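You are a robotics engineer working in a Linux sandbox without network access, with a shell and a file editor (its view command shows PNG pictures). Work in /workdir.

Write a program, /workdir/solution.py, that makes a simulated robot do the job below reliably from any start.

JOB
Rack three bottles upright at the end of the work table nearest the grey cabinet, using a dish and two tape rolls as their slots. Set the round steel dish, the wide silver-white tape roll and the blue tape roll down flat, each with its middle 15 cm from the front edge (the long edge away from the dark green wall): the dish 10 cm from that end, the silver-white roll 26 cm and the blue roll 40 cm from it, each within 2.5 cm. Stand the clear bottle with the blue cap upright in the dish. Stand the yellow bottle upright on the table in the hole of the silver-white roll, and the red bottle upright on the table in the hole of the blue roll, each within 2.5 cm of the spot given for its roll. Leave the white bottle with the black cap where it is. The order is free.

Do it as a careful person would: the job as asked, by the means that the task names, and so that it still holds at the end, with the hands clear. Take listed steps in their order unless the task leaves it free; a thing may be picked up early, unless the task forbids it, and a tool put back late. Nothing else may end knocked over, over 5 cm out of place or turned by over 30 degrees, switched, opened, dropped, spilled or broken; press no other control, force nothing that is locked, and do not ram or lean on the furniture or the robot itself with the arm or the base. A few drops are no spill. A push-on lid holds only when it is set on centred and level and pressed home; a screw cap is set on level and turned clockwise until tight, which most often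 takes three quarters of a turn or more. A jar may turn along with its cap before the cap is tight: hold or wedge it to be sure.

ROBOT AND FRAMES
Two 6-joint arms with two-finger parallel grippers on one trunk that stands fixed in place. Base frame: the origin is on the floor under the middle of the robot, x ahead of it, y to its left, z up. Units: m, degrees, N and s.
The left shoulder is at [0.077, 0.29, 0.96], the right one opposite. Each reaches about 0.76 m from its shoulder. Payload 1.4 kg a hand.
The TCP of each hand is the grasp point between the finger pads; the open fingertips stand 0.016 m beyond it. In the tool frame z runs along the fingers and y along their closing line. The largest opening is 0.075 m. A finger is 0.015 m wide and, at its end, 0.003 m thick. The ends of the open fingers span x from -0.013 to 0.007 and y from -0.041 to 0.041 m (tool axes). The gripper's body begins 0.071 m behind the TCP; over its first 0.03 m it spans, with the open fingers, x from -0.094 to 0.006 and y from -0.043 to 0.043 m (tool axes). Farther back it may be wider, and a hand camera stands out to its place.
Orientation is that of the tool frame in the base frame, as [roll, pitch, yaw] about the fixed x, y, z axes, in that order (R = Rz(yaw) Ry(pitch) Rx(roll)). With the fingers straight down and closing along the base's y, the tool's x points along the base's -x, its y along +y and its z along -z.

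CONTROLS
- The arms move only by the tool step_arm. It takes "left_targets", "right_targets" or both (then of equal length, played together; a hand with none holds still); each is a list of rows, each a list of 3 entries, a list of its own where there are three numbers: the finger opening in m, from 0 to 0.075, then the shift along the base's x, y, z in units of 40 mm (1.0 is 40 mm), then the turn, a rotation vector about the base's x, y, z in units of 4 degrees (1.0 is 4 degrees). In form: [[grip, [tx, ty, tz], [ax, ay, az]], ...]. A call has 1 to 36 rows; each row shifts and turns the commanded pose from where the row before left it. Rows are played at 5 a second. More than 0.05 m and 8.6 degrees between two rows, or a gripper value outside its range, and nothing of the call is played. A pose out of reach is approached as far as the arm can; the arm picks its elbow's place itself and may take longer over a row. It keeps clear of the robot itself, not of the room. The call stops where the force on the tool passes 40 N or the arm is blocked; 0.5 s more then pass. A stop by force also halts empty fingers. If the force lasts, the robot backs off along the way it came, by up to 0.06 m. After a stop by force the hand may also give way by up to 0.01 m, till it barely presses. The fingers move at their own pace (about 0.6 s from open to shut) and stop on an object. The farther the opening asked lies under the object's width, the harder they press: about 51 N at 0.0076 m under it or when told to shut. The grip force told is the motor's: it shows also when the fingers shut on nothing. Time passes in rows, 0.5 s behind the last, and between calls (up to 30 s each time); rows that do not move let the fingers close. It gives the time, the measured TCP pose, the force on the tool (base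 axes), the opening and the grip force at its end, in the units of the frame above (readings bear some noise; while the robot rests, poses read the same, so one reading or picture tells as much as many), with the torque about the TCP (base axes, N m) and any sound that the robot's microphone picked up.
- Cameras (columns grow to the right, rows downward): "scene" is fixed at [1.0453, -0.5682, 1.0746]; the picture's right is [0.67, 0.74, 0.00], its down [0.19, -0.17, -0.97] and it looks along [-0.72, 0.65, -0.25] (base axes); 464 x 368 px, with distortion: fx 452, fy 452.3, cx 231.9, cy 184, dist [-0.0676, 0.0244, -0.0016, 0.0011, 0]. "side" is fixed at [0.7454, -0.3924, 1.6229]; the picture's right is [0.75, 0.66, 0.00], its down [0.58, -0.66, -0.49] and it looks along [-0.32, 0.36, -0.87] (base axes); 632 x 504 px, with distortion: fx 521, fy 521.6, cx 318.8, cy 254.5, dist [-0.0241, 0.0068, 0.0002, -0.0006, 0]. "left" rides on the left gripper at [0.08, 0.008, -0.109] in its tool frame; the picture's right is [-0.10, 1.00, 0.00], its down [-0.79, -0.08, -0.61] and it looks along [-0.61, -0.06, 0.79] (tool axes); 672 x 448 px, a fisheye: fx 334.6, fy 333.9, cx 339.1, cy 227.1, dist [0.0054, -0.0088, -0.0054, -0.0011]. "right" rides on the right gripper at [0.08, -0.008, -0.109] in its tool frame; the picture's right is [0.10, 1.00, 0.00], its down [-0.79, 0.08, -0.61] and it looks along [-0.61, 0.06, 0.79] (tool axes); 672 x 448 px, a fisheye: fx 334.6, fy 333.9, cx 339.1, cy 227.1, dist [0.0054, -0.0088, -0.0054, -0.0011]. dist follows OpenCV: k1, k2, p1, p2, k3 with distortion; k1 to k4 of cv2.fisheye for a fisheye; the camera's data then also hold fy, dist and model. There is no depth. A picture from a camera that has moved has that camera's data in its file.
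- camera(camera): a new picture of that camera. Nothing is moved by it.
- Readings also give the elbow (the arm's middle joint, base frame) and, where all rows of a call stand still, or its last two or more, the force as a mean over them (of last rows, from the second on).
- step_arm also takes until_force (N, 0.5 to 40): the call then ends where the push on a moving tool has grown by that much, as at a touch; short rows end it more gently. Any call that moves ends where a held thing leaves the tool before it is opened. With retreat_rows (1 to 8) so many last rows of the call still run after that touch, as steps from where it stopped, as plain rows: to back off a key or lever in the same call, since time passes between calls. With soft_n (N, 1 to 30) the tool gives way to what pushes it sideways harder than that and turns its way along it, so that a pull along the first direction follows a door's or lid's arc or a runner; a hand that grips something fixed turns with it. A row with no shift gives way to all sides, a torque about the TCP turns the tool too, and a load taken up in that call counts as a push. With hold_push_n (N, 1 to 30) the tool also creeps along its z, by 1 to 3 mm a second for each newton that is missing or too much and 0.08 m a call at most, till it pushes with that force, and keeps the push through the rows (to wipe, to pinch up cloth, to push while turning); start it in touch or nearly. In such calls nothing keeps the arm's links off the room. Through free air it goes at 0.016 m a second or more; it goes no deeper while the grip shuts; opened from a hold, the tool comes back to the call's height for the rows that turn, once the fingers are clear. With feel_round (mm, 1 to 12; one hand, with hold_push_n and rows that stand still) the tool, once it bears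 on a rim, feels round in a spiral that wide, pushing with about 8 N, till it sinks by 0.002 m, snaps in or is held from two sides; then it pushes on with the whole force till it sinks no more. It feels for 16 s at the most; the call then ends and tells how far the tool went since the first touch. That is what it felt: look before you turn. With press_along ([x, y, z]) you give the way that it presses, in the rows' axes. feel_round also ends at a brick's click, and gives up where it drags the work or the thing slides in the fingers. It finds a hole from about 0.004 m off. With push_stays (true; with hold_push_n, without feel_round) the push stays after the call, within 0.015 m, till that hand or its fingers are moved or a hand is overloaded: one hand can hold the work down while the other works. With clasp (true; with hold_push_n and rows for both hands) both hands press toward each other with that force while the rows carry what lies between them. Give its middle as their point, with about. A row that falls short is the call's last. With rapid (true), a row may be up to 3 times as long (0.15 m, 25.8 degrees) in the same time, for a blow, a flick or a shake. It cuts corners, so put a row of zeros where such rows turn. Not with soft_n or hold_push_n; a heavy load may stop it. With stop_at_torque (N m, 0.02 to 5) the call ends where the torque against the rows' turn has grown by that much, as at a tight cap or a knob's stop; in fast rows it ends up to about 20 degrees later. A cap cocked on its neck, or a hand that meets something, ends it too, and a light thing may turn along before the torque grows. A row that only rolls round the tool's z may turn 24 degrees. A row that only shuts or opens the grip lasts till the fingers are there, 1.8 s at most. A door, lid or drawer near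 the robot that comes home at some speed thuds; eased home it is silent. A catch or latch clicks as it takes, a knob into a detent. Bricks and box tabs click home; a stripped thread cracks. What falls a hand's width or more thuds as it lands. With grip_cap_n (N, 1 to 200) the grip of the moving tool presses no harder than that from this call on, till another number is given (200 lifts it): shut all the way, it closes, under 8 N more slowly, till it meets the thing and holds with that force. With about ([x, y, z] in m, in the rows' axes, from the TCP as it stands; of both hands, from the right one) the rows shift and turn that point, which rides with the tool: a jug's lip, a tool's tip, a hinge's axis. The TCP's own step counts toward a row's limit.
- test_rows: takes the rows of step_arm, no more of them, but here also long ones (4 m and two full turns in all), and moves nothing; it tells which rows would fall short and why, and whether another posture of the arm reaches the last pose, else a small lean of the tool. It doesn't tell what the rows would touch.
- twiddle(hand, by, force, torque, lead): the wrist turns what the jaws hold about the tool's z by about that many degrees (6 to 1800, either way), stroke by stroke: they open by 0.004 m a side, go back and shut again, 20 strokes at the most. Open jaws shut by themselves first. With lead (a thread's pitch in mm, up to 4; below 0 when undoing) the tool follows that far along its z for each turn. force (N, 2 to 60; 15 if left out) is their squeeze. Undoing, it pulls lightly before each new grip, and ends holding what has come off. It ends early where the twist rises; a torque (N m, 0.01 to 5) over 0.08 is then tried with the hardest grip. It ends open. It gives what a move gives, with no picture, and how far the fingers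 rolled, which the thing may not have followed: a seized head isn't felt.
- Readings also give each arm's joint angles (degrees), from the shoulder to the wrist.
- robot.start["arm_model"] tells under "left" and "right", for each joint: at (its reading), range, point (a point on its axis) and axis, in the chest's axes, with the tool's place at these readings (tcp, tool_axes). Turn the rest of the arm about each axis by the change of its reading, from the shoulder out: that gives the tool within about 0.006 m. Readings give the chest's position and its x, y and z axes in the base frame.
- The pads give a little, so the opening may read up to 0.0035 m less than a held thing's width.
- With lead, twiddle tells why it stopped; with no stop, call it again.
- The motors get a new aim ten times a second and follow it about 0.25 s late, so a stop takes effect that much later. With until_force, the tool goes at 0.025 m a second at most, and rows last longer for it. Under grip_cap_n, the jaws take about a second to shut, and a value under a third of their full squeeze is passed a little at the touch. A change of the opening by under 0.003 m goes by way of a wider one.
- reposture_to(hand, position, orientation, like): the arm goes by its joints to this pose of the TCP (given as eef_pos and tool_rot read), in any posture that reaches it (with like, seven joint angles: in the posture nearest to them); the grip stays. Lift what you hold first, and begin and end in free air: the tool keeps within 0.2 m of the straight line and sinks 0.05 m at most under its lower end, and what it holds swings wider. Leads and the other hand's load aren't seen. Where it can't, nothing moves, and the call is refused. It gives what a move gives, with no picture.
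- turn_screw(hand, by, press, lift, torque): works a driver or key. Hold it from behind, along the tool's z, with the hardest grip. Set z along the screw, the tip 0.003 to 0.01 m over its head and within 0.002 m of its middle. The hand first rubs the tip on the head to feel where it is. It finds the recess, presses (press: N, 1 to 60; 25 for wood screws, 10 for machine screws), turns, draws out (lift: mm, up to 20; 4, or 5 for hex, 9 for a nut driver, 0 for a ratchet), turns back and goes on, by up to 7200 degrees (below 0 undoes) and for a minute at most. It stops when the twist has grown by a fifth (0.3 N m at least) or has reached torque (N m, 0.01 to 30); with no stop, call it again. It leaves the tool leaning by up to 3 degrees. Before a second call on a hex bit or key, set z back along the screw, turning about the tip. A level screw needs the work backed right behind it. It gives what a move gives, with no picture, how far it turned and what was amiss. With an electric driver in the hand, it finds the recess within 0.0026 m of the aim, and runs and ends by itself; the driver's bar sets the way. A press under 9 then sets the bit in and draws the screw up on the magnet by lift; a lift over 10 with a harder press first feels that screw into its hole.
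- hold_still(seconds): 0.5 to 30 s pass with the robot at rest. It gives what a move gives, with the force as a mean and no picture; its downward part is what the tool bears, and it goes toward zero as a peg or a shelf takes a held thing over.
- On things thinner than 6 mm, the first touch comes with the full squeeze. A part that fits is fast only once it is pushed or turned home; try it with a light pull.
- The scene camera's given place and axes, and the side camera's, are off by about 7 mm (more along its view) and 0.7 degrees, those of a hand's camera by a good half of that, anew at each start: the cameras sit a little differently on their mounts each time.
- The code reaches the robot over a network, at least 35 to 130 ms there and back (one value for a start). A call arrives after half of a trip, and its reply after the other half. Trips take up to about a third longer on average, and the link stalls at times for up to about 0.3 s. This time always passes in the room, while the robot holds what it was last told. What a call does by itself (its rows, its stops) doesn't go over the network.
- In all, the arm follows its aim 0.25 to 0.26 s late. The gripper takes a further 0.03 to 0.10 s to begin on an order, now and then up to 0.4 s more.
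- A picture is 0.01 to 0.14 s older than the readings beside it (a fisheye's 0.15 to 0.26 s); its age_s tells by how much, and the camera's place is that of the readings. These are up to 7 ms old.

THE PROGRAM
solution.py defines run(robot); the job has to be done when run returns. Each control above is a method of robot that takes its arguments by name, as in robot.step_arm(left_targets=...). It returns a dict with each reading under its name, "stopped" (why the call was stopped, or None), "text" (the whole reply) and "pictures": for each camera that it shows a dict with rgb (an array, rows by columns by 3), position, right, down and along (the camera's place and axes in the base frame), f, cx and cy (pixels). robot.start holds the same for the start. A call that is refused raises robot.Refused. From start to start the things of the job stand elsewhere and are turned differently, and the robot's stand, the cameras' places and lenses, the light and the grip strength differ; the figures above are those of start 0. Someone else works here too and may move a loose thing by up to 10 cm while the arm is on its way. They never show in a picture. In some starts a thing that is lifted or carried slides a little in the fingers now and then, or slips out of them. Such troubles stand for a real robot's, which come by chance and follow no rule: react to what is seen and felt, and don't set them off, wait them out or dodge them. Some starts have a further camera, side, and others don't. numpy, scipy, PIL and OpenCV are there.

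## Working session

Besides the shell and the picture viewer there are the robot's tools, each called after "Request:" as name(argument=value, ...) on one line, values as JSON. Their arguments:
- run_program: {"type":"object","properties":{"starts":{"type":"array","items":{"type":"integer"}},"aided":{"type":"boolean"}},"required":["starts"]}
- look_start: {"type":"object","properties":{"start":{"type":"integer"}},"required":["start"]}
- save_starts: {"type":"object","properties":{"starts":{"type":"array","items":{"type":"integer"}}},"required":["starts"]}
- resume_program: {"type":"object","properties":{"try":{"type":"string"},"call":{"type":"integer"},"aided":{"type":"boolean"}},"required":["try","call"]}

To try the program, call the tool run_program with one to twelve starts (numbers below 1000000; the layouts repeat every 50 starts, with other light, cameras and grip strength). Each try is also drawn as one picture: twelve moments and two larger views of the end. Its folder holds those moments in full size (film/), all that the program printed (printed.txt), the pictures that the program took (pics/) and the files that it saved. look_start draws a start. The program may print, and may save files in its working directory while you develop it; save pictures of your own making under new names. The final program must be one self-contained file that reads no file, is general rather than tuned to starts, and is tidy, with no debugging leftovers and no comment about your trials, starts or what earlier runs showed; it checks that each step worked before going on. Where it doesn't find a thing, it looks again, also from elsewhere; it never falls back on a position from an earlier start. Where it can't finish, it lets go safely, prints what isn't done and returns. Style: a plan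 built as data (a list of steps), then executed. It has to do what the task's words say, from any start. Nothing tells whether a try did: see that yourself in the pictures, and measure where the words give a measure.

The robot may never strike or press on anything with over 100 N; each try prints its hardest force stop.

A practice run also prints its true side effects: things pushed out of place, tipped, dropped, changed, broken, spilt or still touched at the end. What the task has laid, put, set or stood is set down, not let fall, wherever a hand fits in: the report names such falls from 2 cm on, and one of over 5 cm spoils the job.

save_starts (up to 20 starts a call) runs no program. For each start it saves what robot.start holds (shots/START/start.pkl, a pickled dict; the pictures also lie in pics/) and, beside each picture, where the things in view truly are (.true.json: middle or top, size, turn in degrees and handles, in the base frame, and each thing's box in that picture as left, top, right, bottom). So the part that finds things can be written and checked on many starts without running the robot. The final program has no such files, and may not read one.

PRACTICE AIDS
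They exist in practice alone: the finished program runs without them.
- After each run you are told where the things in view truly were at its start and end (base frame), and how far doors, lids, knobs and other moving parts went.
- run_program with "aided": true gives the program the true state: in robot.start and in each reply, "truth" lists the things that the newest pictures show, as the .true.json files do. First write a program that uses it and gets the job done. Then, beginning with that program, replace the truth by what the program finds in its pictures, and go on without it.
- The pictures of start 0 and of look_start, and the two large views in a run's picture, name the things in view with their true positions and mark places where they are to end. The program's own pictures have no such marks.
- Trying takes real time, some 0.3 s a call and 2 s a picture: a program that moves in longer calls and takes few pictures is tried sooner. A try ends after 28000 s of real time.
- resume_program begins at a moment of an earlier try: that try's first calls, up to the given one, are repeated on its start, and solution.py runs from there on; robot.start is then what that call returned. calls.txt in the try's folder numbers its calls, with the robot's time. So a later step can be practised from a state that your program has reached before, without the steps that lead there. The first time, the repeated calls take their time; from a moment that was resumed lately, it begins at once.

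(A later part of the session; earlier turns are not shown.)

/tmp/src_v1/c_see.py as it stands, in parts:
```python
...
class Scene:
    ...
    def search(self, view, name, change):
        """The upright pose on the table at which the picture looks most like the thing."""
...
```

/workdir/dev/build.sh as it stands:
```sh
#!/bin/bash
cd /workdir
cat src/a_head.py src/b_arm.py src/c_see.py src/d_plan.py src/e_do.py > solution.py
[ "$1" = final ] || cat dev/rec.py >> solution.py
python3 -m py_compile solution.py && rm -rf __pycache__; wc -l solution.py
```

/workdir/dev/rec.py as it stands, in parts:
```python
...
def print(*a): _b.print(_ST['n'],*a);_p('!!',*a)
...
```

```bash
cd /workdir; cat src/d_plan.py; cat dev/rec.py; cat dev/sub.py dev/sum.py
```

```text
# ---------------------------------------------------------------- grasps

# A hold, in the thing's frame: distance from its axis, height of the grasp point, height at which the
# tapering pads are centred, lean of the wall, opening before, width held, cost, and pitches of the tool.
Hold = namedtuple("Hold", "radius height level lean opening width cost pitches")
Grasp = namedtuple("Grasp", "tool opening width cost")

FROM_ABOVE = (0, 10, 20, 30, 40)
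FROM_THE_SIDE = (-90, -70, -55, 55, 70, 85, 100, 115)    # for a bottle that has fallen over
SMALL_BOTTLE_HOLDS = [Hold(0, 0.086, 0.086, 0, WIDE_OPEN, 0.044, 0, FROM_ABOVE),
                      Hold(0, 0.128, 0.123, 0, 0.054, 0.024, 0.3, FROM_ABOVE),
                      Hold(0, 0.080, 0.080, 0, 0.068, 0.044, 1, FROM_THE_SIDE),
                      Hold(0, 0.122, 0.122, 0, 0.050, 0.024, 1.4, FROM_THE_SIDE)]
HOLDS = {
    "dish": [Hold(0.0715, 0.037, 0.041, 22, 0.036, 0.003, 0, FROM_ABOVE)],
    "silver roll": [Hold(0.046, 0.037, 0.048, 0, 0.055, 0.022, 0, FROM_ABOVE)],
    "blue roll": [Hold(0.046, 0.022, 0.025, 0, 0.052, 0.020, 0, FROM_ABOVE)],
    "clear bottle": [Hold(0, 0.165, 0.163, 0, 0.066, 0.030, 0, FROM_ABOVE),
                     Hold(0, 0.096, 0.096, 0, WIDE_OPEN, 0.064, 1, FROM_THE_SIDE),
                     Hold(0, 0.162, 0.162, 0, 0.058, 0.030, 1.8, FROM_THE_SIDE)],
    "yellow bottle": SMALL_BOTTLE_HOLDS,
    "red bottle": SMALL_BOTTLE_HOLDS,
}
SPINS = frame(turn(np.arange(0, 360, 15)[:, None] * DEG * Z), np.zeros(3))
LIFT = 0.05
LEAST_CLEARANCE = 0.006


def grasps_of(hold):
    for pitch, side in itertools.product(hold.pitches, (1, -1) if hold.radius else (1,)):
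        pad_middle = np.copysign(0.0065, pitch) + (hold.level - hold.height) * np.tan((17.5 - pitch) * DEG)
        axes = turn(-side * hold.lean * DEG * X) @ turn(-pitch * DEG * Y) @ FINGERS_DOWN
        yield Grasp(frame(axes, (-pad_middle, side * hold.radius, hold.height)), hold.opening, hold.width,
                    hold.cost + min(0.3 * ((pitch - 10) / 30) ** 2, 0.8))


GRASPS = {name: [grasp for hold in holds for grasp in grasps_of(hold)] for name, holds in HOLDS.items()}


def strain(arm, tools):
    """Cost of the postures that reach tool poses and lift from them; infinite out of reach."""
    joints, slack = arm.solve(tools), arm.slack(np.array([tools, shift(LIFT * Z) @ tools]))
    cramp = 0.2 * ramp(slack.min(0), 8 * DEG, 0) + 2 * (slack[1] < 0)
    twist = 0.04 * joints[..., 5] ** 2 + 0.3 * (joints[..., 4] - 90 * DEG) ** 2
    misread = ramp(arm.misreading(tools), 0.028, 0.042)
    return np.where((slack[0] > 0) & (misread < 1), cramp + twist + 2 * misread, np.inf)


def clearance(tools, balls, layout):
    """The least distance between balls that ride on the tool and the things of a layout."""
    least = np.ones(tools.shape[:-2])
    for name, pose in layout.items():
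        distances = SHAPES[name].distance(carry(inv(pose) @ tools, balls[..., :3])) - balls[..., 3]
        least = np.minimum(least, distances.min(-1))
    return least


def altitude(tools, balls):
    """The least height over the table of balls that ride on the tool."""
    return (carry(tools, balls[..., :3])[..., 2] - balls[..., 3]).min(-1) - TABLE_HEIGHT


def tightness(room):
    return np.where(room > LEAST_CLEARANCE, 1.5 * ramp(room, 0.03, 0) ** 2, np.inf)


def straying(tools, balls, table):
    """Cost of coming near the robot's trunk, or low over the back of the table, where tools lie."""
    points, radii = carry(tools, balls[..., :3]), balls[..., 3]
    across, _, height = np.moveaxis(local(table, points), -1, 0)
    from_tools, from_trunk = np.maximum(0.28 - across, height - 0.04) - radii, points[..., 0] - 0.14 - radii
    return ramp(from_tools.min(-1), 0.015, -0.03) + 3 * ramp(from_trunk.min(-1), 0.015, -0.12)


def fouling(tools, balls, pose):
    """Infinite where the hand would meet the table, or have one finger under the thing at this pose."""
    askew = abs(tools[..., 2, 1] - (inv(pose) @ tools)[..., 2, 1]) > 0.3
    return np.where(askew | (altitude(tools, balls) < 0.002), np.inf, 0)


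# ---------------------------------------------------------------- the plan

# A spot: distances from the table's front edge and from its end, and the room that a toppled thing takes besides.
Spot = namedtuple("Spot", "from_front from_end sprawl", defaults=[0])
Step = namedtuple("Step", "thing hand grasp spot")

GOALS = {name: Spot(FROM_FRONT, FROM_END[SLOT_OF.get(name, name)]) for name in JOB}


def spare_spots(name, lying):
    sprawls = (0, SHAPES[name].height / 2) if lying and name in SLOT_OF else (0,)
    return [Spot(from_front, cm / 100, sprawl)
            for sprawl in sprawls for from_front in (0.09, 0.13, 0.17, 0.2) for cm in range(26, 80, 4)]


def separation(a, b):
    return np.hypot(a.from_front - b.from_front, a.from_end - b.from_end)


def spot_of(scene, name):
    pose, shape = scene.place(name), SHAPES[name]
    across, off_end, _ = local(scene.pose["table"], (pose @ shift(shape.middle))[:3, 3])
    return Spot(across, -off_end, 0 if upright(pose) or scene.holder[name] else shape.height / 2)


def spots_of(scene):
    return {name: spot_of(scene, name) for name in scene.layout() if "table" in scene.pose}


def slot_at(name, spot):
    """The slot that a thing goes into at this spot, if any."""
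    return SLOT_OF.get(name) if spot == GOALS[name] else None


def pose_at(scene, name, spot):
    """How a thing is put at a spot: upright, or lying along the front edge."""
    slot, shape = slot_at(name, spot), SHAPES[name]
    pose = scene.pose["table"] @ shift((spot.from_front, -spot.from_end, SHAPES[slot].floor if slot else 0))
    return pose @ frame(turn(-90 * DEG * X), shape.radius * Z) @ shift(-shape.middle) if spot.sprawl else pose


def leeway(name):
    """How far from its spot a thing may be left; in the dish, any place on its floor will do."""
    return 0.034 if SLOT_OF.get(name) == "dish" else 0.017


def unfinished(spots):
    """The things of the job that are not yet where they belong."""
    def home(name):
        return name in spots and not spots[name].sprawl and separation(spots[name], GOALS[name]) < leeway(name)

    return [name for name in JOB if not (home(name) and home(SLOT_OF.get(name, name)))]


def vacant(name, spot, spots):
    """Whether a thing fits at a spot among the others."""
    slot, own = slot_at(name, spot), SHAPES[name].radius + spot.sprawl
    return slot not in unfinished(spots) and all(
        separation(spot, at) > own + SHAPES[other].radius + at.sprawl + LEAST_CLEARANCE
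        for other, at in spots.items() if other not in (name, slot))


def hindrance(name, spot, spots):
    """Cost of the things that stand in the way when one is carried straight to a spot."""
    line = np.linspace(spots[name][:2], spot[:2], 20)
    return sum(4 * SHAPES[other].height
               * ramp(norm(line - at[:2], axis=1).min() - SHAPES[name].radius - SHAPES[other].radius, 0.04, -0.08)
               for other, at in spots.items() if other not in (name, slot_at(name, spot)))


def make_plan(scene, failures):
    """The cheapest list of steps that finishes the job, or as much of it as can be done.

    Grasps like those of the steps in failures cost more, so that another way gets tried.
    """
    present = spots_of(scene)

    def pose(name, spot):
        return scene.pose[name] if spot == present[name] else pose_at(scene, name, spot)

    @cache
    def hands_at(name, spot):
        return (np.array([pose(name, spot) @ SPINS @ grasp.tool for grasp in GRASPS[name]]),
                np.array([[gripper_balls(grasp.opening)] for grasp in GRASPS[name]]))

    @cache
    def effort(hand, name, spot):
        tools, balls = hands_at(name, spot)
        like = sum(ramp(norm(tools - pose(name, spot) @ step.grasp.tool, axis=(-1, -2)), 0.8, 0)
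                   for step in failures if (step.thing, step.hand) == (name, hand))
        return (strain(scene.arms[hand], tools) + straying(tools, balls, scene.pose["table"])
                + fouling(tools, balls, pose(name, spot)) + 0.1 * like ** 2)

    @cache
    def room(name, spot, other, at):
        return clearance(*hands_at(name, spot), {other: pose(other, at)})

    def handling(hand, name, spot, spots):
        """Cost of each grasp and spin for having the thing in the hand at this spot."""
        costs = effort(hand, name, spot)
        if costs.min() < np.inf and len(spots) > 1:
            rooms = [room(name, spot, other, at) for other, at in spots.items() if other != name]
            costs = costs + tightness(np.min(rooms, 0))
        return costs

    def single(name, spot, spots):
        for hand in HANDS if vacant(name, spot, spots) else ():
            placing = handling(hand, name, spot, spots).min(1) + [grasp.cost for grasp in GRASPS[name]]
            costs = handling(hand, name, spots[name], spots) + placing[:, None]
            kind, spin = np.unravel_index(costs.argmin(), costs.shape)
            if costs.min() < np.inf:
                grasp = GRASPS[name][kind]
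                step = Step(name, hand, grasp._replace(tool=SPINS[spin] @ grasp.tool), spot)
                yield 1 + costs.min() + hindrance(name, spot, spots), [step]

    def deliveries(name, spots):
        """Ways to the goal: in one go, or else by a spare spot where either hand takes it up anew."""
        ways = list(single(name, GOALS[name], spots))
        if vacant(name, GOALS[name], spots) and all(cost > 2.5 for cost, _ in ways):
            ways += [(cost + more, first + second) for spot in spare_spots(name, spots[name].sprawl)
                     for cost, first in single(name, spot, spots)
                     for more, second in single(name, GOALS[name], {**spots, name: spot})]
        return ways

    def asides(name, spots):
        rack = {slot: GOALS[slot] for slot in FROM_END}
        return [way for spot in spare_spots(name, False) if vacant(name, spot, rack)
                for way in single(name, spot, spots)]

    def burdened(name, spots):
        """Whether another thing stands in it or leans on it."""
        own = pose(name, spots[name])
        return upright(own) and any(
            apart(pose(other, at) @ shift(SHAPES[other].shell), own).min() < SHAPES[name].radius - 0.008
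            for other, at in spots.items() if other != name)

    @cache
    def finish(layout, detours):
        spots = dict(layout)
        movable = [name for name in JOB if name in scene.known() and not burdened(name, spots)]
        choices = [deliveries(name, spots) for name in unfinished(spots) if name in movable]
        if detours and set(unfinished(spots)) & set(scene.known()) and not any(choices):
            choices, detours = [asides(name, spots) for name in movable], detours - 1
        plans = [(20 * len(unfinished(spots)), [])]
        for cost, steps in (min(ways, key=lambda way: way[0]) for ways in choices if ways):
            more, rest = finish(tuple({**spots, steps[-1].thing: steps[-1].spot}.items()), detours)
            plans.append((cost + more, steps + rest))
        return min(plans, key=lambda plan: plan[0])

    return finish(tuple(present.items()), 2)[1]


def setting_down(scene, hand, spot, opening):
    """Cost of each spin for setting down at a spot what the hand holds, just as it holds it."""
    arm, name, balls = scene.arms[hand], scene.load(hand), gripper_balls(opening)
    pose = pose_at(scene, name, spot)
    tools = pose @ SPINS @ inv(scene.pose[name])
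    beyond_reach = 3 - arm.slack(tools) + 20 * norm(arm.reach(tools) - tools, axis=(1, 2))
    return (np.minimum(strain(arm, tools), beyond_reach) + straying(tools, balls, scene.pose["table"])
            + np.minimum(fouling(tools, balls, pose), 20) + tightness(clearance(tools, balls, scene.layout())))


def refuge(scene, hand):
    """The handiest free spot for what the hand holds."""
    name, spots = scene.load(hand), spots_of(scene)
    below = spot_of(scene, name)
    nearby = [Spot(below.from_front + a, below.from_end + b) for a in (0, -0.02, 0.02) for b in (0, -0.02, 0.02)]
    choices = [spot for spot in nearby if 0.025 < spot.from_front < 0.3 - SHAPES[name].radius]
    choices += [GOALS[name], *spare_spots(name, True)]

    def trouble(spot):
        handling = setting_down(scene, hand, spot, scene.arms[hand].gap + 0.03).min()
        return not vacant(name, spot, spots), handling + 10 * separation(spot, below) + 50 * spot.sprawl

    return min(choices, key=trouble)


# ---------------------------------------------------------------- practice recorder
import pickle as _pickle, time as _time, traceback as _tb, copy as _copy
_NAMES={'steel parts dish':'dish','duct tape':'silver roll','masking tape':'blue roll','distilled water bottle':'clear bottle','guitar polish bottle':'yellow bottle','string cleaner bottle':'red bottle','fret polish bottle':'white bottle'}
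_LOG=[];_ST={'n':0,'truth':{},'fresh':set()}
np.set_printoptions(suppress=True,linewidth=250,precision=1)
import builtins as _b
_OUT=open('trace.txt','w')
def _p(*a): _b.print(*a,file=_OUT)
def print(*a): _b.print(_ST['n'],*a);_p('!!',*a)
def _truth(r):
    if 'truth' in r:
        _ST['fresh']=set()
        for t in r['truth']:
            n=_NAMES.get(t['name'],'table' if t['name']=='work table' else None)
            if n: _ST['truth'][n]=t;_ST['fresh'].add(n)
class _Robot:
    def __init__(s,r): s._r=r;s.start=r.start;s.Refused=r.Refused;_truth(r.start)
    def __getattr__(s,k):
        def call(**a):
            _ST['n']+=1
            r=getattr(s._r,k)(**a);_truth(r)
            if k!='camera':
                h='left' if 'left_targets' in a else 'right'
                rows=a.get(h+'_targets',[])
                d=np.sum([x[1] for x in rows],0)*40 if rows else 0
                _p('  %3d t=%5.1f %s n=%2d d=%s p=%s g=%.1f/%.1f gf=%.0f F=%s %s%s'%(_ST['n'],r['clock'],h[0],len(rows),d,np.array(r[h+'_eef_pos'])*1e3,r[h+'_finger_gap']*1e3,rows[0][0]*1e3 if rows else -1,r[h+'_gripper_force'],np.array(r.get(h+'_mean force',r[h+'_ft_force'])),'STOP '+str(r['stopped']) if r['stopped'] else '',
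                      ' '.join('['+x+': '+str(r[x])+']' for x in r if not x.startswith(('left_','right_','chest','left joints','right joints')) and x not in('stopped','text','clock','truth','pictures'))))
            return r
        return call
_observe=Scene.observe
def _obs(s,camera,picture,*a,**k):
    ok,png=cv2.imencode('.png',np.asarray(picture['rgb']),[cv2.IMWRITE_PNG_COMPRESSION,1])
    ev=dict(kind='observe',n=_ST['n'],camera=camera,args=(a,k),picture={**picture,'rgb':png},arms={h:(x.joints.copy(),x.gap) for h,x in s.arms.items()},truth=dict(_ST['truth']),fresh=set(_ST['fresh']))
    _LOG.append(ev);t=_time.process_time()
    out=_observe(s,camera,picture,*a,**k)
    txt=[]
    T=_ST['truth']
    for n in SHAPES:
        if n in s.missing: txt.append(n[:3]+' MISSING');continue
        g=s.sightings[n]
        if g.share<0.05: continue
        e=''
        if n in T and 'table' in T and 'table' in s.pose:
            c=local(s.pose['table'],carry(s.place(n),np.array([[0,0,T[n]['size'][2]/2]]))[0]);tc=T['table']['centre']
            e=' e=%d,%d,%d'%tuple(np.rint((c-(np.array(T[n]['centre'])-[tc[0]-0.5,tc[1]+0.855,0.76]))*1e3))
            if s.holder[n] or T[n].get('tilt'): e+=' tilt %.0f/%s'%(np.degrees(np.arccos(min(1,s.place(n)[2,2]))),T[n].get('tilt'))
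        elif s.holder[n]: e=' tilt %.0f z=%.0f'%(np.degrees(np.arccos(min(1,s.place(n)[2,2]))),(s.place(n)[2,3]-0.76)*1e3)
        txt.append('%s%s %.1f/%.2f%s'%(n[:3],'*' if s.holder[n] else '',g.share,g.match,e))
    _p('  %3d LOOK %s %.1fs'%(_ST['n'],camera,_time.process_time()-t),' | '.join(txt),'| tab %.2f'%s.sightings['table'].match)
    return out
Scene.observe=_obs
def _wrap(name):
    f=getattr(Scene,name)
    def g(s,*a):
        _LOG.append(dict(kind=name,n=_ST['n'],args=a,arms={h:(x.joints.copy(),x.gap) for h,x in s.arms.items()}));return f(s,*a)
    setattr(Scene,name,g)
for _n in('take','release','lose'):
    if hasattr(Scene,_n): _wrap(_n)
_follow=Worker.follow
def _follow2(s,hand,poses,pace,**o):
    a=s.arms[hand];q0=a.joints.copy();l0=a.lag.copy();want=a.aim(a.reach(poses[-1:]))[0]
    if pace>0.015 and s.scene.load(hand) and _SAB: _SAB(s,hand,poses,pace)
    _follow(s,hand,poses,pace,**o)
    e=(a.tool(a.joints)-a.tool(want))[:3,3]*1e3
    _LOG.append(dict(kind='move',n=_ST['n'],hand=hand,q0=q0,l0=l0,l1=a.lag.copy(),want=want,q=a.joints.copy(),load=s.scene.load(hand),e=e,pace=pace,support=a.support))
    if pace>0.015: _p('        err',e,'top %.0f'%((poses[:,2,3].max()-poses[0,2,3])*1e3))
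Worker.follow=_follow2
_SAB=None
_do=Worker.do
def _do2(s,st):
    R=st.grasp.tool[:3,:3]
    _p('STEP',st.thing,st.hand,st.spot[:2],'p%d y%d o%d'%(np.degrees(np.arcsin(-R[2,0])),np.degrees(np.arctan2(-R[0,1],R[1,1])),st.grasp.opening*1e3))
    return _do(s,st)
Worker.do=_do2
_run=run
def run(robot):
    start={k:v for k,v in robot.start.items() if k!='pictures'}
    start['pictures']={c:{k:v for k,v in p.items() if k!='rgb'} for c,p in robot.start['pictures'].items()}
    _LOG.append(dict(kind='start',start=start))
    try: _run(_Robot(robot))
    except Exception: print(_tb.format_exc())
    finally: _pickle.dump(_LOG,open('log.pkl','wb'));_OUT.close()
def sub(f,a,b):
    f='/workdir/src/'+{'a':'a_head','b':'b_arm','c':'c_see','d':'d_plan','e':'e_do'}[f]+'.py'
    s=open(f).read();assert s.count(a)==1,(f,a,s.count(a));open(f,'w').write(s.replace(a,b))
import sys,glob,pickle,numpy as np,re
for d in sorted(glob.glob('/workdir/runs/%s_*'%sys.argv[1]),key=lambda d:int(d.split('start')[1])):
    L=pickle.load(open(d+'/log.pkl','rb'));O=[e for e in L if e['kind']=='observe'];T=O[-1]['truth'];out=[]
    if T:
        c=T['table']['centre']
        for n,v in (('dish',.1),('clear bottle',.1),('silver roll',.26),('yellow bottle',.26),('blue roll',.4),('red bottle',.4)):
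            p=T[n]['centre'];out.append('%s %d%s'%(n[:3],np.hypot(p[0]-c[0]+.35,p[1]-c[1]-.855+v)*1e3,'/t%d'%T[n]['tilt'] if T[n].get('tilt',0)>2 else ''))
    tr=open(d+'/trace.txt').read()
    print(d.split('/')[-1],'calls',O[-1]['n'],' '.join(out),'short',tr.count('out of reach'),'miss',len(re.findall('MISSING',tr)),'Fmax %.0f'%max(e['support'] for e in L if e['kind']=='move'),[l[3:].replace('Planning again: ','')[:70] for l in tr.split('\n') if l.startswith('!!') and 'racked' not in l])
```

```bash
cd /workdir; ls runs | tail -14; grep -n -B14 -A22 'does not get down' runs/020_start232/trace.txt | cut -c1-260
```

```text
019_start223
019_start224
020_start220
020_start225
020_start226
020_start227
020_start228
020_start229
020_start230
020_start231
020_start232
020_start233
020_start234
020_start235
114-   91 LOOK left 0.3s blu 0.2/0.96 e=-1,0,1 | yel 0.9/0.81 e=0,0,0 | red 0.8/0.82 e=0,-1,0 | whi 0.4/0.89 e=1,-1,0 | sil 1.0/0.99 e=0,0,0 | dis 0.2/0.90 e=-1,1,0 | tab 0.89
115-   92 t=178.3 l n=12 d=[ -3.5  -1.4 -79.8] p=[314.    6.6 852.6] g=75.0/75.0 gf=0 F=[-0.5  0.1  1.7] 
116-   93 LOOK left 0.3s yel 0.9/0.76 e=0,0,0 | red 0.4/0.85 e=0,-1,0 | whi 0.8/0.69 e=0,-1,0 | sil 0.9/0.99 e=0,0,0 | tab 0.95
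117-   94 t=180.5 l n= 6 d=[-1.4 -0.9 -4.6] p=[312.3   6.  848.2] g=75.0/75.0 gf=0 F=[-0.8  1.6  1.6] 
118-   95 t=181.9 l n= 3 d=[0. 0. 0.] p=[310.7   7.  845.9] g=42.3/0.0 gf=60 F=[-0.4  1.   1.1] 
119-   96 t=184.1 l n= 8 d=[ 3.2 -3.1 35. ] p=[310.2   8.4 867.4] g=42.3/0.0 gf=60 F=[ 0.5 -0.2 -3.8] 
120-   97 LOOK scene 0.3s blu 1.0/0.86 e=-1,-1,1 | red 0.4/0.64 e=0,-1,0 | cle 0.9/0.83 e=0,0,0 | whi 1.0/0.78 e=0,-1,0 | sil 0.9/0.96 e=0,-1,0 | dis 0.9/0.74 e=-2,0,0 | tab 1.00
121-   98 LOOK left 0.3s yel* 0.4/0.92 e=-1,-1,2 tilt 1/0 | red 0.7/0.82 e=0,-1,0 | whi 0.9/0.69 e=0,-1,0 | sil 0.9/0.99 e=0,-1,0 | tab 0.97
122-   99 t=189.9 l n=20 d=[111.  164.5  43.6] p=[424.2 168.7 924. ] g=42.3/0.0 gf=60 F=[ 0.1 -0.5  0.5] 
123-        err [2.  0.1 1.5] top 60
124-  100 LOOK left 0.5s blu 1.0/0.86 e=-1,0,1 | yel* 0.4/0.74 e=-1,0,3 tilt 1/1 | red 0.4/0.78 e=0,-1,0 | cle 0.7/0.84 e=0,1,0 | whi 0.4/0.97 e=0,-1,0 | sil 0.8/0.98 e=0,0,0 | dis 0.4/1.00 e=-1,0,0 | tab 1.00
125-  101 t=194.7 l n=11 d=[ -3.4   2.4 -70.8] p=[419.8 170.2 853.3] g=42.0/0.0 gf=58 F=[0.1 0.1 0.7] 
126-  102 LOOK left 0.3s blu 1.0/0.90 e=-1,-1,1 | yel* 0.3/0.89 e=-2,0,11 tilt 1/0 | red 0.2/0.56 e=0,-1,0 | cle 0.5/0.90 e=-1,1,0 | sil 0.7/0.96 e=0,-1,0 | dis 0.5/0.93 e=-1,0,0 | tab 0.98
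127-  103 t=197.1 l n= 7 d=[  3.6  -1.2 -15.3] p=[420.5 170.2 848.8] g=42.0/0.0 gf=58 F=[ 1.4 -0.5  8.1] 
128:!! Planning again: the left hand does not get down
129-  104 LOOK left 0.3s blu 1.0/0.91 e=-1,-1,1 | yel* 0.3/0.81 e=-3,1,12 tilt 1/1 | red 0.1/0.69 e=0,-1,0 | cle 0.5/0.94 e=-1,0,0 | sil 0.7/0.96 e=0,-1,0 | dis 0.5/0.85 e=-1,0,0 | tab 0.98
130-  105 t=200.7 l n= 9 d=[ 7.4 -2.  77.2] p=[426.4 169.2 900.1] g=42.0/0.0 gf=58 F=[-0.1 -0.8 -4.3] 
131-        err [  1.9   0.3 -14.9] top 66
132-  106 LOOK left 0.4s blu 1.0/0.87 e=-1,-1,1 | yel* 0.5/0.86 e=-3,0,7 tilt 0/1 | red 0.3/0.78 e=0,-1,0 | cle 0.6/0.77 e=-1,1,0 | whi 0.3/0.92 e=0,-2,0 | sil 0.8/0.98 e=0,0,0 | dis 0.4/0.96 e=-1,0,0 | tab 1.00
133-  107 t=204.7 l n= 9 d=[ -6.4   2.7 -56.1] p=[424.3 170.7 858.4] g=42.0/0.0 gf=58 F=[-0.4 -0.1  0.3] 
134-  108 LOOK left 0.3s blu 1.0/0.91 e=-1,-1,1 | yel* 0.4/0.92 e=-3,0,7 tilt 1/2 | red 0.1/0.62 e=0,-2,0 | cle 0.5/0.83 e=-1,1,0 | whi 0.2/0.86 e=0,-2,0 | sil 0.8/0.95 e=0,0,0 | dis 0.5/0.88 e=-1,0,0 | tab 0.98
135-  109 t=207.2 l n= 7 d=[ -1.1  -1.8 -16.4] p=[423.  169.2 849.6] g=42.0/0.0 gf=58 F=[-0.9  0.7  4.7] 
136-  110 t=208.9 l n= 6 d=[ 1.9  3.3 -7.2] p=[423.8 171.1 848.7] g=42.0/0.0 gf=58 F=[-3.8  0.9  7.5] 
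137-  111 t=210.3 l n= 3 d=[0. 0. 0.] p=[426.5 170.1 837.9] g=45.9/46.0 gf=0 F=[-0.7  0.2  2.3] 
138-  112 t=211.7 l n= 3 d=[0. 0. 0.] p=[426.2 170.3 836.9] g=51.9/52.0 gf=0 F=[-1.6  0.5  1.2] 
139-  113 t=213.1 l n= 3 d=[0. 0. 0.] p=[426.2 170.3 836.9] g=75.0/75.0 gf=0 F=[-2.2  0.2  1. ] 
140-  114 LOOK left 0.3s blu 1.0/0.91 e=-1,-1,1 | yel 0.6/0.73 e=-3,1,0 | cle 0.4/0.88 e=-1,0,0 | sil 0.7/0.97 e=0,0,0 | dis 0.5/0.78 e=-1,0,0 | tab 1.00
141-  115 t=216.9 l n=14 d=[  2.9  -0.9 118. ] p=[426.9 170.8 943. ] g=75.0/75.0 gf=0 F=[ 0.7 -0.5 -2. ] 
142-  116 LOOK left 0.4s blu 1.0/0.85 e=-1,-1,1 | yel 0.9/0.87 e=-1,0,0 | red 0.4/0.71 e=0,-1,0 | cle 0.7/0.85 e=-1,1,0 | whi 0.4/0.95 e=0,-2,0 | sil 0.8/0.95 e=0,0,0 | dis 0.4/0.97 e=-1,0,0 | tab 1.00
143-  117 t=219.8 l n= 9 d=[-0.6  0.2 34.4] p=[426.4 170.7 986.5] g=75.0/75.0 gf=0 F=[-5.7  1.9 -3. ] 
144-  118 t=222.8 l n=11 d=[-120.9   98.    36.8] p=[ 309.5  268.7 1023.3] g=75.0/75.0 gf=0 F=[ 3.1 -1.2  2.3] 
145-        err [-0.3 -0.2  1.2] top 35
146-  119 LOOK scene 0.3s blu 1.0/0.83 e=-1,-1,1 | yel 0.7/0.74 e=-1,0,0 | red 1.0/0.84 e=0,-1,0 | cle 0.9/0.79 e=-1,0,0 | whi 1.0/0.78 e=0,-2,0 | sil 0.8/0.96 e=0,-1,0 | dis 0.9/0.66 e=-1,-1,0 | tab 0.99
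147-  120 LOOK side 0.4s blu 1.0/0.95 e=-1,-1,1 | yel 0.8/0.80 e=0,-1,0 | red 1.0/0.89 e=0,-1,0 | cle 1.0/0.81 e=-1,0,0 | whi 1.0/0.83 e=0,0,0 | sil 0.9/0.97 e=0,-1,0 | dis 0.8/0.90 e=-1,-1,0 | tab 1.00
148-  121 LOOK left 0.4s blu 1.0/0.85 e=-1,0,1 | yel 0.5/0.76 e=0,-1,0 | red 0.9/0.77 e=0,-1,0 | cle 0.7/0.76 e=-1,0,0 | whi 0.2/1.00 e=0,0,0 | sil 0.9/0.95 e=0,-1,0 | dis 0.9/0.91 e=-1,-1,0 | tab 0.86
149-STEP blue roll right (0.15, 0.4) p10 y0 o52
150-  122 t=227.9 l n=14 d=[-64.  248.8  -3.9] p=[ 241.2  514.7 1019.1] g=75.0/75.0 gf=0 F=[-1.3 -3.5 -2. ] 
```

```bash
cd /workdir; export OMP_NUM_THREADS=1; python3 - <<'E'
import glob,re,numpy as np
# vertical error of held things at the last look before release, vs. truth
E={}
for d in sorted(glob.glob('runs/01[78]_*')+glob.glob('runs/020_*')):
    for l in open(d+'/trace.txt'):
        m=re.search(r'(\w\w\w)\* [\d.]+/[\d.]+ e=(-?\d+),(-?\d+),(-?\d+)',l)
        if m: E.setdefault(m.group(1),[]).append(int(m.group(4)))
for k,v in E.items():
    v=np.array(v);print(k,len(v),np.percentile(v,[0,1,5,50,95,99,100]))
E
sed -n 150,330p src/c_see.py
```

```text
dis 108 [-6.   -4.93 -4.   -1.    1.    2.    2.  ]
cle 119 [-21.    -7.74  -1.1    0.     1.     2.     2.  ]
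sil 132 [-2.   -1.   -1.    0.    2.    5.38  7.  ]
yel 105 [-4.   -3.96 -3.    1.    4.8  10.84 12.  ]
blu 103 [-3.   -1.    0.    0.    2.9   4.96  5.  ]
red 106 [-5.   -4.   -3.    1.    3.75  4.    5.  ]
        self.pose, self.holder, self.error, self.mount = {}, {}, {}, {}
        self.missing, self.sightings, self.table_votes = set(SHAPES), {}, 0
        self.strayed = set()       # things that got lost and so may no longer stand upright
        self.calibrated = set()    # hand cameras whose seat on the mount is known
        self.oriented = set()      # cameras of which a picture has been fitted
        for camera, picture in pictures.items():
            if camera in HANDS:
                self.mount[camera] = inv(arms[camera].tool(arms[camera].joints)) @ camera_pose(picture)
                self.put(camera, self.mount[camera], np.diag([0.0045] * 3 + [0.3 * DEG] * 3), camera)
                for kind, spread in (("offset", self.OFFSET), ("play", self.PLAY)):
                    self.error[camera, kind] = np.zeros(6)
                    self.loosen((camera, kind), np.diag(spread))
            else:
                self.put(camera, camera_pose(picture), np.diag([0.006] * 3 + [0.5 * DEG] * 3))

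    # -- state

    def loosen(self, name, spread, keep=1.0):
        part = self.part[name]
        self.covariance[part] *= keep
        self.covariance[:, part] *= keep
        self.covariance[part, part] += spread @ spread.T

    def put(self, name, pose, spread, holder=None):
        self.pose[name], self.holder[name] = pose, holder
        self.loosen(name, spread, keep=0.0)
        self.missing.discard(name)

    def lay(self, name, pose, spread):
        loose = 0 if upright(pose) else 1
        self.put(name, pose, np.diag([spread, spread, 0.01 * loose] + [6 * DEG * loose] * 3))

    def sway(self, name, slide, tilt):
        """Spread of a held thing that may slide along the pads and tilt about the grasp point."""
        spread = np.diag([slide, 0.3 * slide, 1.5 * slide, 0.7 * tilt, tilt, 0.7 * tilt])
        spread[:3, 3:] = np.cross(spread[3:, 3:], self.pose[name][:3, 3]).T
        return spread

    def take(self, name, hand):
        self.put(name, inv(self.tool(hand)) @ self.pose[name], np.zeros((6, 6)), hand)
        self.loosen(name, self.sway(name, 0.004, 4 * DEG) + np.diag([0, 0.003, 0, 0, 0, 0]))
        self.strayed.discard(name)

    def release(self, name):
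        pose = self.place(name)
        lying = pose[2, 2] < np.cos(60 * DEG)
        self.lay(name, pose if lying else self.standing(name, pose[:2, 3]), 0.006)
        if lying:
            self.strayed.add(name)

    def lose(self, name):
        if self.holder[name]:
            self.release(name)
        self.missing.add(name)
        self.strayed.add(name)

    def load(self, hand):
        return next((name for name in SHAPES if self.holder.get(name) == hand), None)

    def known(self):
        return [name for name in SHAPES if name not in self.missing]

    def layout(self):
        """Poses of the things on the table, as last seen."""
        return {name: self.pose[name] for name in SHAPES if name in self.pose and not self.holder[name]}

    def standing(self, name, spots):
        """Upright poses of a thing at these spots, on the table or on the floor of the dish."""
        height = TABLE_HEIGHT
        if not SHAPES[name].hole and "dish" in self.layout():
            height = height + SHAPES["dish"].floor * (norm(spots - self.pose["dish"][:2, 3], axis=-1) < 0.05)
        return shift(xyz(spots[..., 0], spots[..., 1], height))

    def toppled(self, name, guesses):
        """Poses from rows of (x, y, bearing, tilt, share of the height of the slot that it may lean on)."""
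        shape = SHAPES[name]
        x, y, bearing, tilt, raised = np.moveaxis(guesses, -1, 0)
        middles = frame(turn(xyz(-tilt * np.sin(bearing), tilt * np.cos(bearing), 0)), xyz(x, y, 0))
        poses, prop = middles @ shift(-shape.middle), 0
        for other, pose in self.layout().items():
            if other != name and SHAPES[other].hole and not shape.hole:
                prop = np.maximum(prop, SHAPES[other].height * (apart(middles, pose) < SHAPES[other].radius))
        poses[..., 2, 3] += TABLE_HEIGHT + prop * raised.clip(0, 1) - carry(poses, shape.shell)[..., 2].min(-1)
        return poses

    def joint_errors(self, hand, change=None):
        """The offset and the play of an arm's joints."""
        keys = (hand, "offset"), (hand, "play")
        return [self.error[key] + (0 if change is None else change[self.part[key]]) for key in keys]

    def tool(self, hand, change=None):
        """Where the tool truly is."""
        arm, (offset, play) = self.arms[hand], self.joint_errors(hand, change)
        return arm.trim_for(offset) @ arm.tool(arm.joints + offset + play)

    def changed(self, name, change):
        if change is None:
            return self.pose[name]
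        motion = change[self.part[name]]
        return frame(turn(motion[3:]) @ self.pose[name][:3, :3], self.pose[name][:3, 3] + motion[:3])

    def place(self, name, change=None):
        """A body's pose in the base frame."""
        pose = self.changed(name, change)
        return self.tool(self.holder[name], change) @ pose if self.holder[name] else pose

    def commit(self, change, covariance):
        self.pose = {name: self.changed(name, change) for name in self.pose}
        self.error = {key: value + change[self.part[key]] for key, value in self.error.items()}
        self.covariance = covariance
        for hand, arm in self.arms.items():
            offset, play = self.joint_errors(hand)
            arm.bias, arm.trim = offset + play, arm.trim_for(offset)

    def twists(self, name, hand, change):
        """How a body, or a bare hand, moves (velocity at the origin, turn) with each number of the state."""
        twists, axes = np.zeros((self.size, 6)), np.eye(3)
        if hand:
            arm, (offset, play) = self.arms[hand], self.joint_errors(hand, change)
            links = arm.trim_for(offset) @ arm.links(arm.joints + offset + play)
            hinges, ways = carry(links, arm.points[:, None])[:, 0], rotate(links, arm.axes[:, None])[:, 0]
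            twists[self.part[hand, "offset"]] = twists[self.part[hand, "play"]] = np.c_[np.cross(hinges, ways), ways]
            twists[self.part[hand, "offset"], :3] -= np.cross(arm.axes, arm.home[:3, 3] - arm.points)
            axes = (links[-1] @ arm.home)[:3, :3].T
        if name in self.pose:
            origin = self.place(name, change)[:3, 3]
            twists[self.part[name]] = np.block([[axes, 0 * axes], [np.cross(origin, axes), axes]])
        return twists

    # -- what a picture should show

    def cover_robot(self, view):
        to_camera, hulls = inv(self.place(view.camera)), []
        cube = np.array(list(itertools.product((-1, 1), repeat=3)))
        for hand, arm in self.arms.items():
            tool = self.tool(hand)
            parts = [beside_pad(FINGER_HULL, arm.gap, side) for side in (-1, 1)] + [PALM_HULL]
            if hand != view.camera:
                parts = [(part[:, None] + 0.008 * cube[::3]).reshape(-1, 3) for part in parts[:2]]
                parts += [cube * [0.06, 0.075, 0.025] + [-0.044, 0, -0.068],
                          cube * [0.07, 0.025, 0.02] + [0.04, 0, -0.12]]
                joints = carry(arm.links(arm.solve(tool)), arm.points[:, None])[:, 0]
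                spine = np.vstack([joints[1:], carry(tool, np.array([[-0.044, 0, -0.11]]))])
                hulls += [np.vstack([a + 0.04 * cube, b + 0.04 * cube]) for a, b in zip(spine, spine[1:])]
            hulls += [carry(tool, part) for part in parts]
        view.cover([carry(to_camera, hull) for hull in hulls], 4)

    def unhidden(self, name, points, eye, places):
        """Whether points of a body are clear of the things at these places, itself included."""
        clear = np.ones(points.shape[:-1], bool)
        for other, pose in places.items():
            margin = -0.001 if other == name else 0.002
            clear &= ~SHAPES[other].hides(carry(inv(pose), points), local(pose, eye), margin)
        return clear

    def drawing(self, view, name, change):
        """A body's edge points and directions and its paint spots and colours, in the camera's frame.

        Only what no thing hides is given; last comes the number of edge points before that choice.
        """
        camera = self.place(view.camera, change)
        eye, spots, colours = camera[:3, 3], np.zeros((0, 3)), np.zeros(0, int)
        places = {other: self.place(other, change) for other in self.known()}
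        if name in SHAPES:
            shape, pose = SHAPES[name], places[name]
            points, directions, shows = shape.outline(local(pose, eye))
            lines = [(points[shows], directions[shows])]
            shows = shape.spots_show(local(pose, eye))
            spots, colours = shape.spots[shows], shape.colours[shows]
        elif name == "table":
            pose = self.place(name, change)
            lines = [FRONT_EDGE, END_EDGE] + [FRONT_UNDERSIDE] * int(local(pose, eye)[0] < 0)
        else:
            pose, places = self.tool(view.camera, change), {}
            lines = [along_line(beside_pad(edge, self.arms[view.camera].gap, side), 0.003)
                     for edge in FINGER_EDGES for side in (-1, 1)]
        points, directions = map(np.vstack, zip(*lines))
        edge_clear, spot_clear = (self.unhidden(name, carry(pose, p), eye, places) for p in (points, spots))
        seen = inv(camera) @ pose
        return (carry(seen, points[edge_clear]), rotate(seen, directions[edge_clear]),
                carry(seen, spots[spot_clear]), colours[spot_clear], len(points))
```

```bash
cd /workdir; dev/build.sh final; awk 'length>120' solution.py | head; grep -n -i -E 'truth|pickle|open\(|print\(|start [0-9]|trial ' solution.py; python3 -m pyflakes solution.py 2>/dev/null; tail -3 solution.py
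```

```text
1595 solution.py
1587:            print("Planning again:", upset)
1595:    print("Not done: " + ", ".join(left) if left else "All three bottles are racked.")
    spots = spots_of(worker.scene)
    left = unfinished({name: spots[name] for name in worker.scene.known() if name in spots})
    print("Not done: " + ", ".join(left) if left else "All three bottles are racked.")
```

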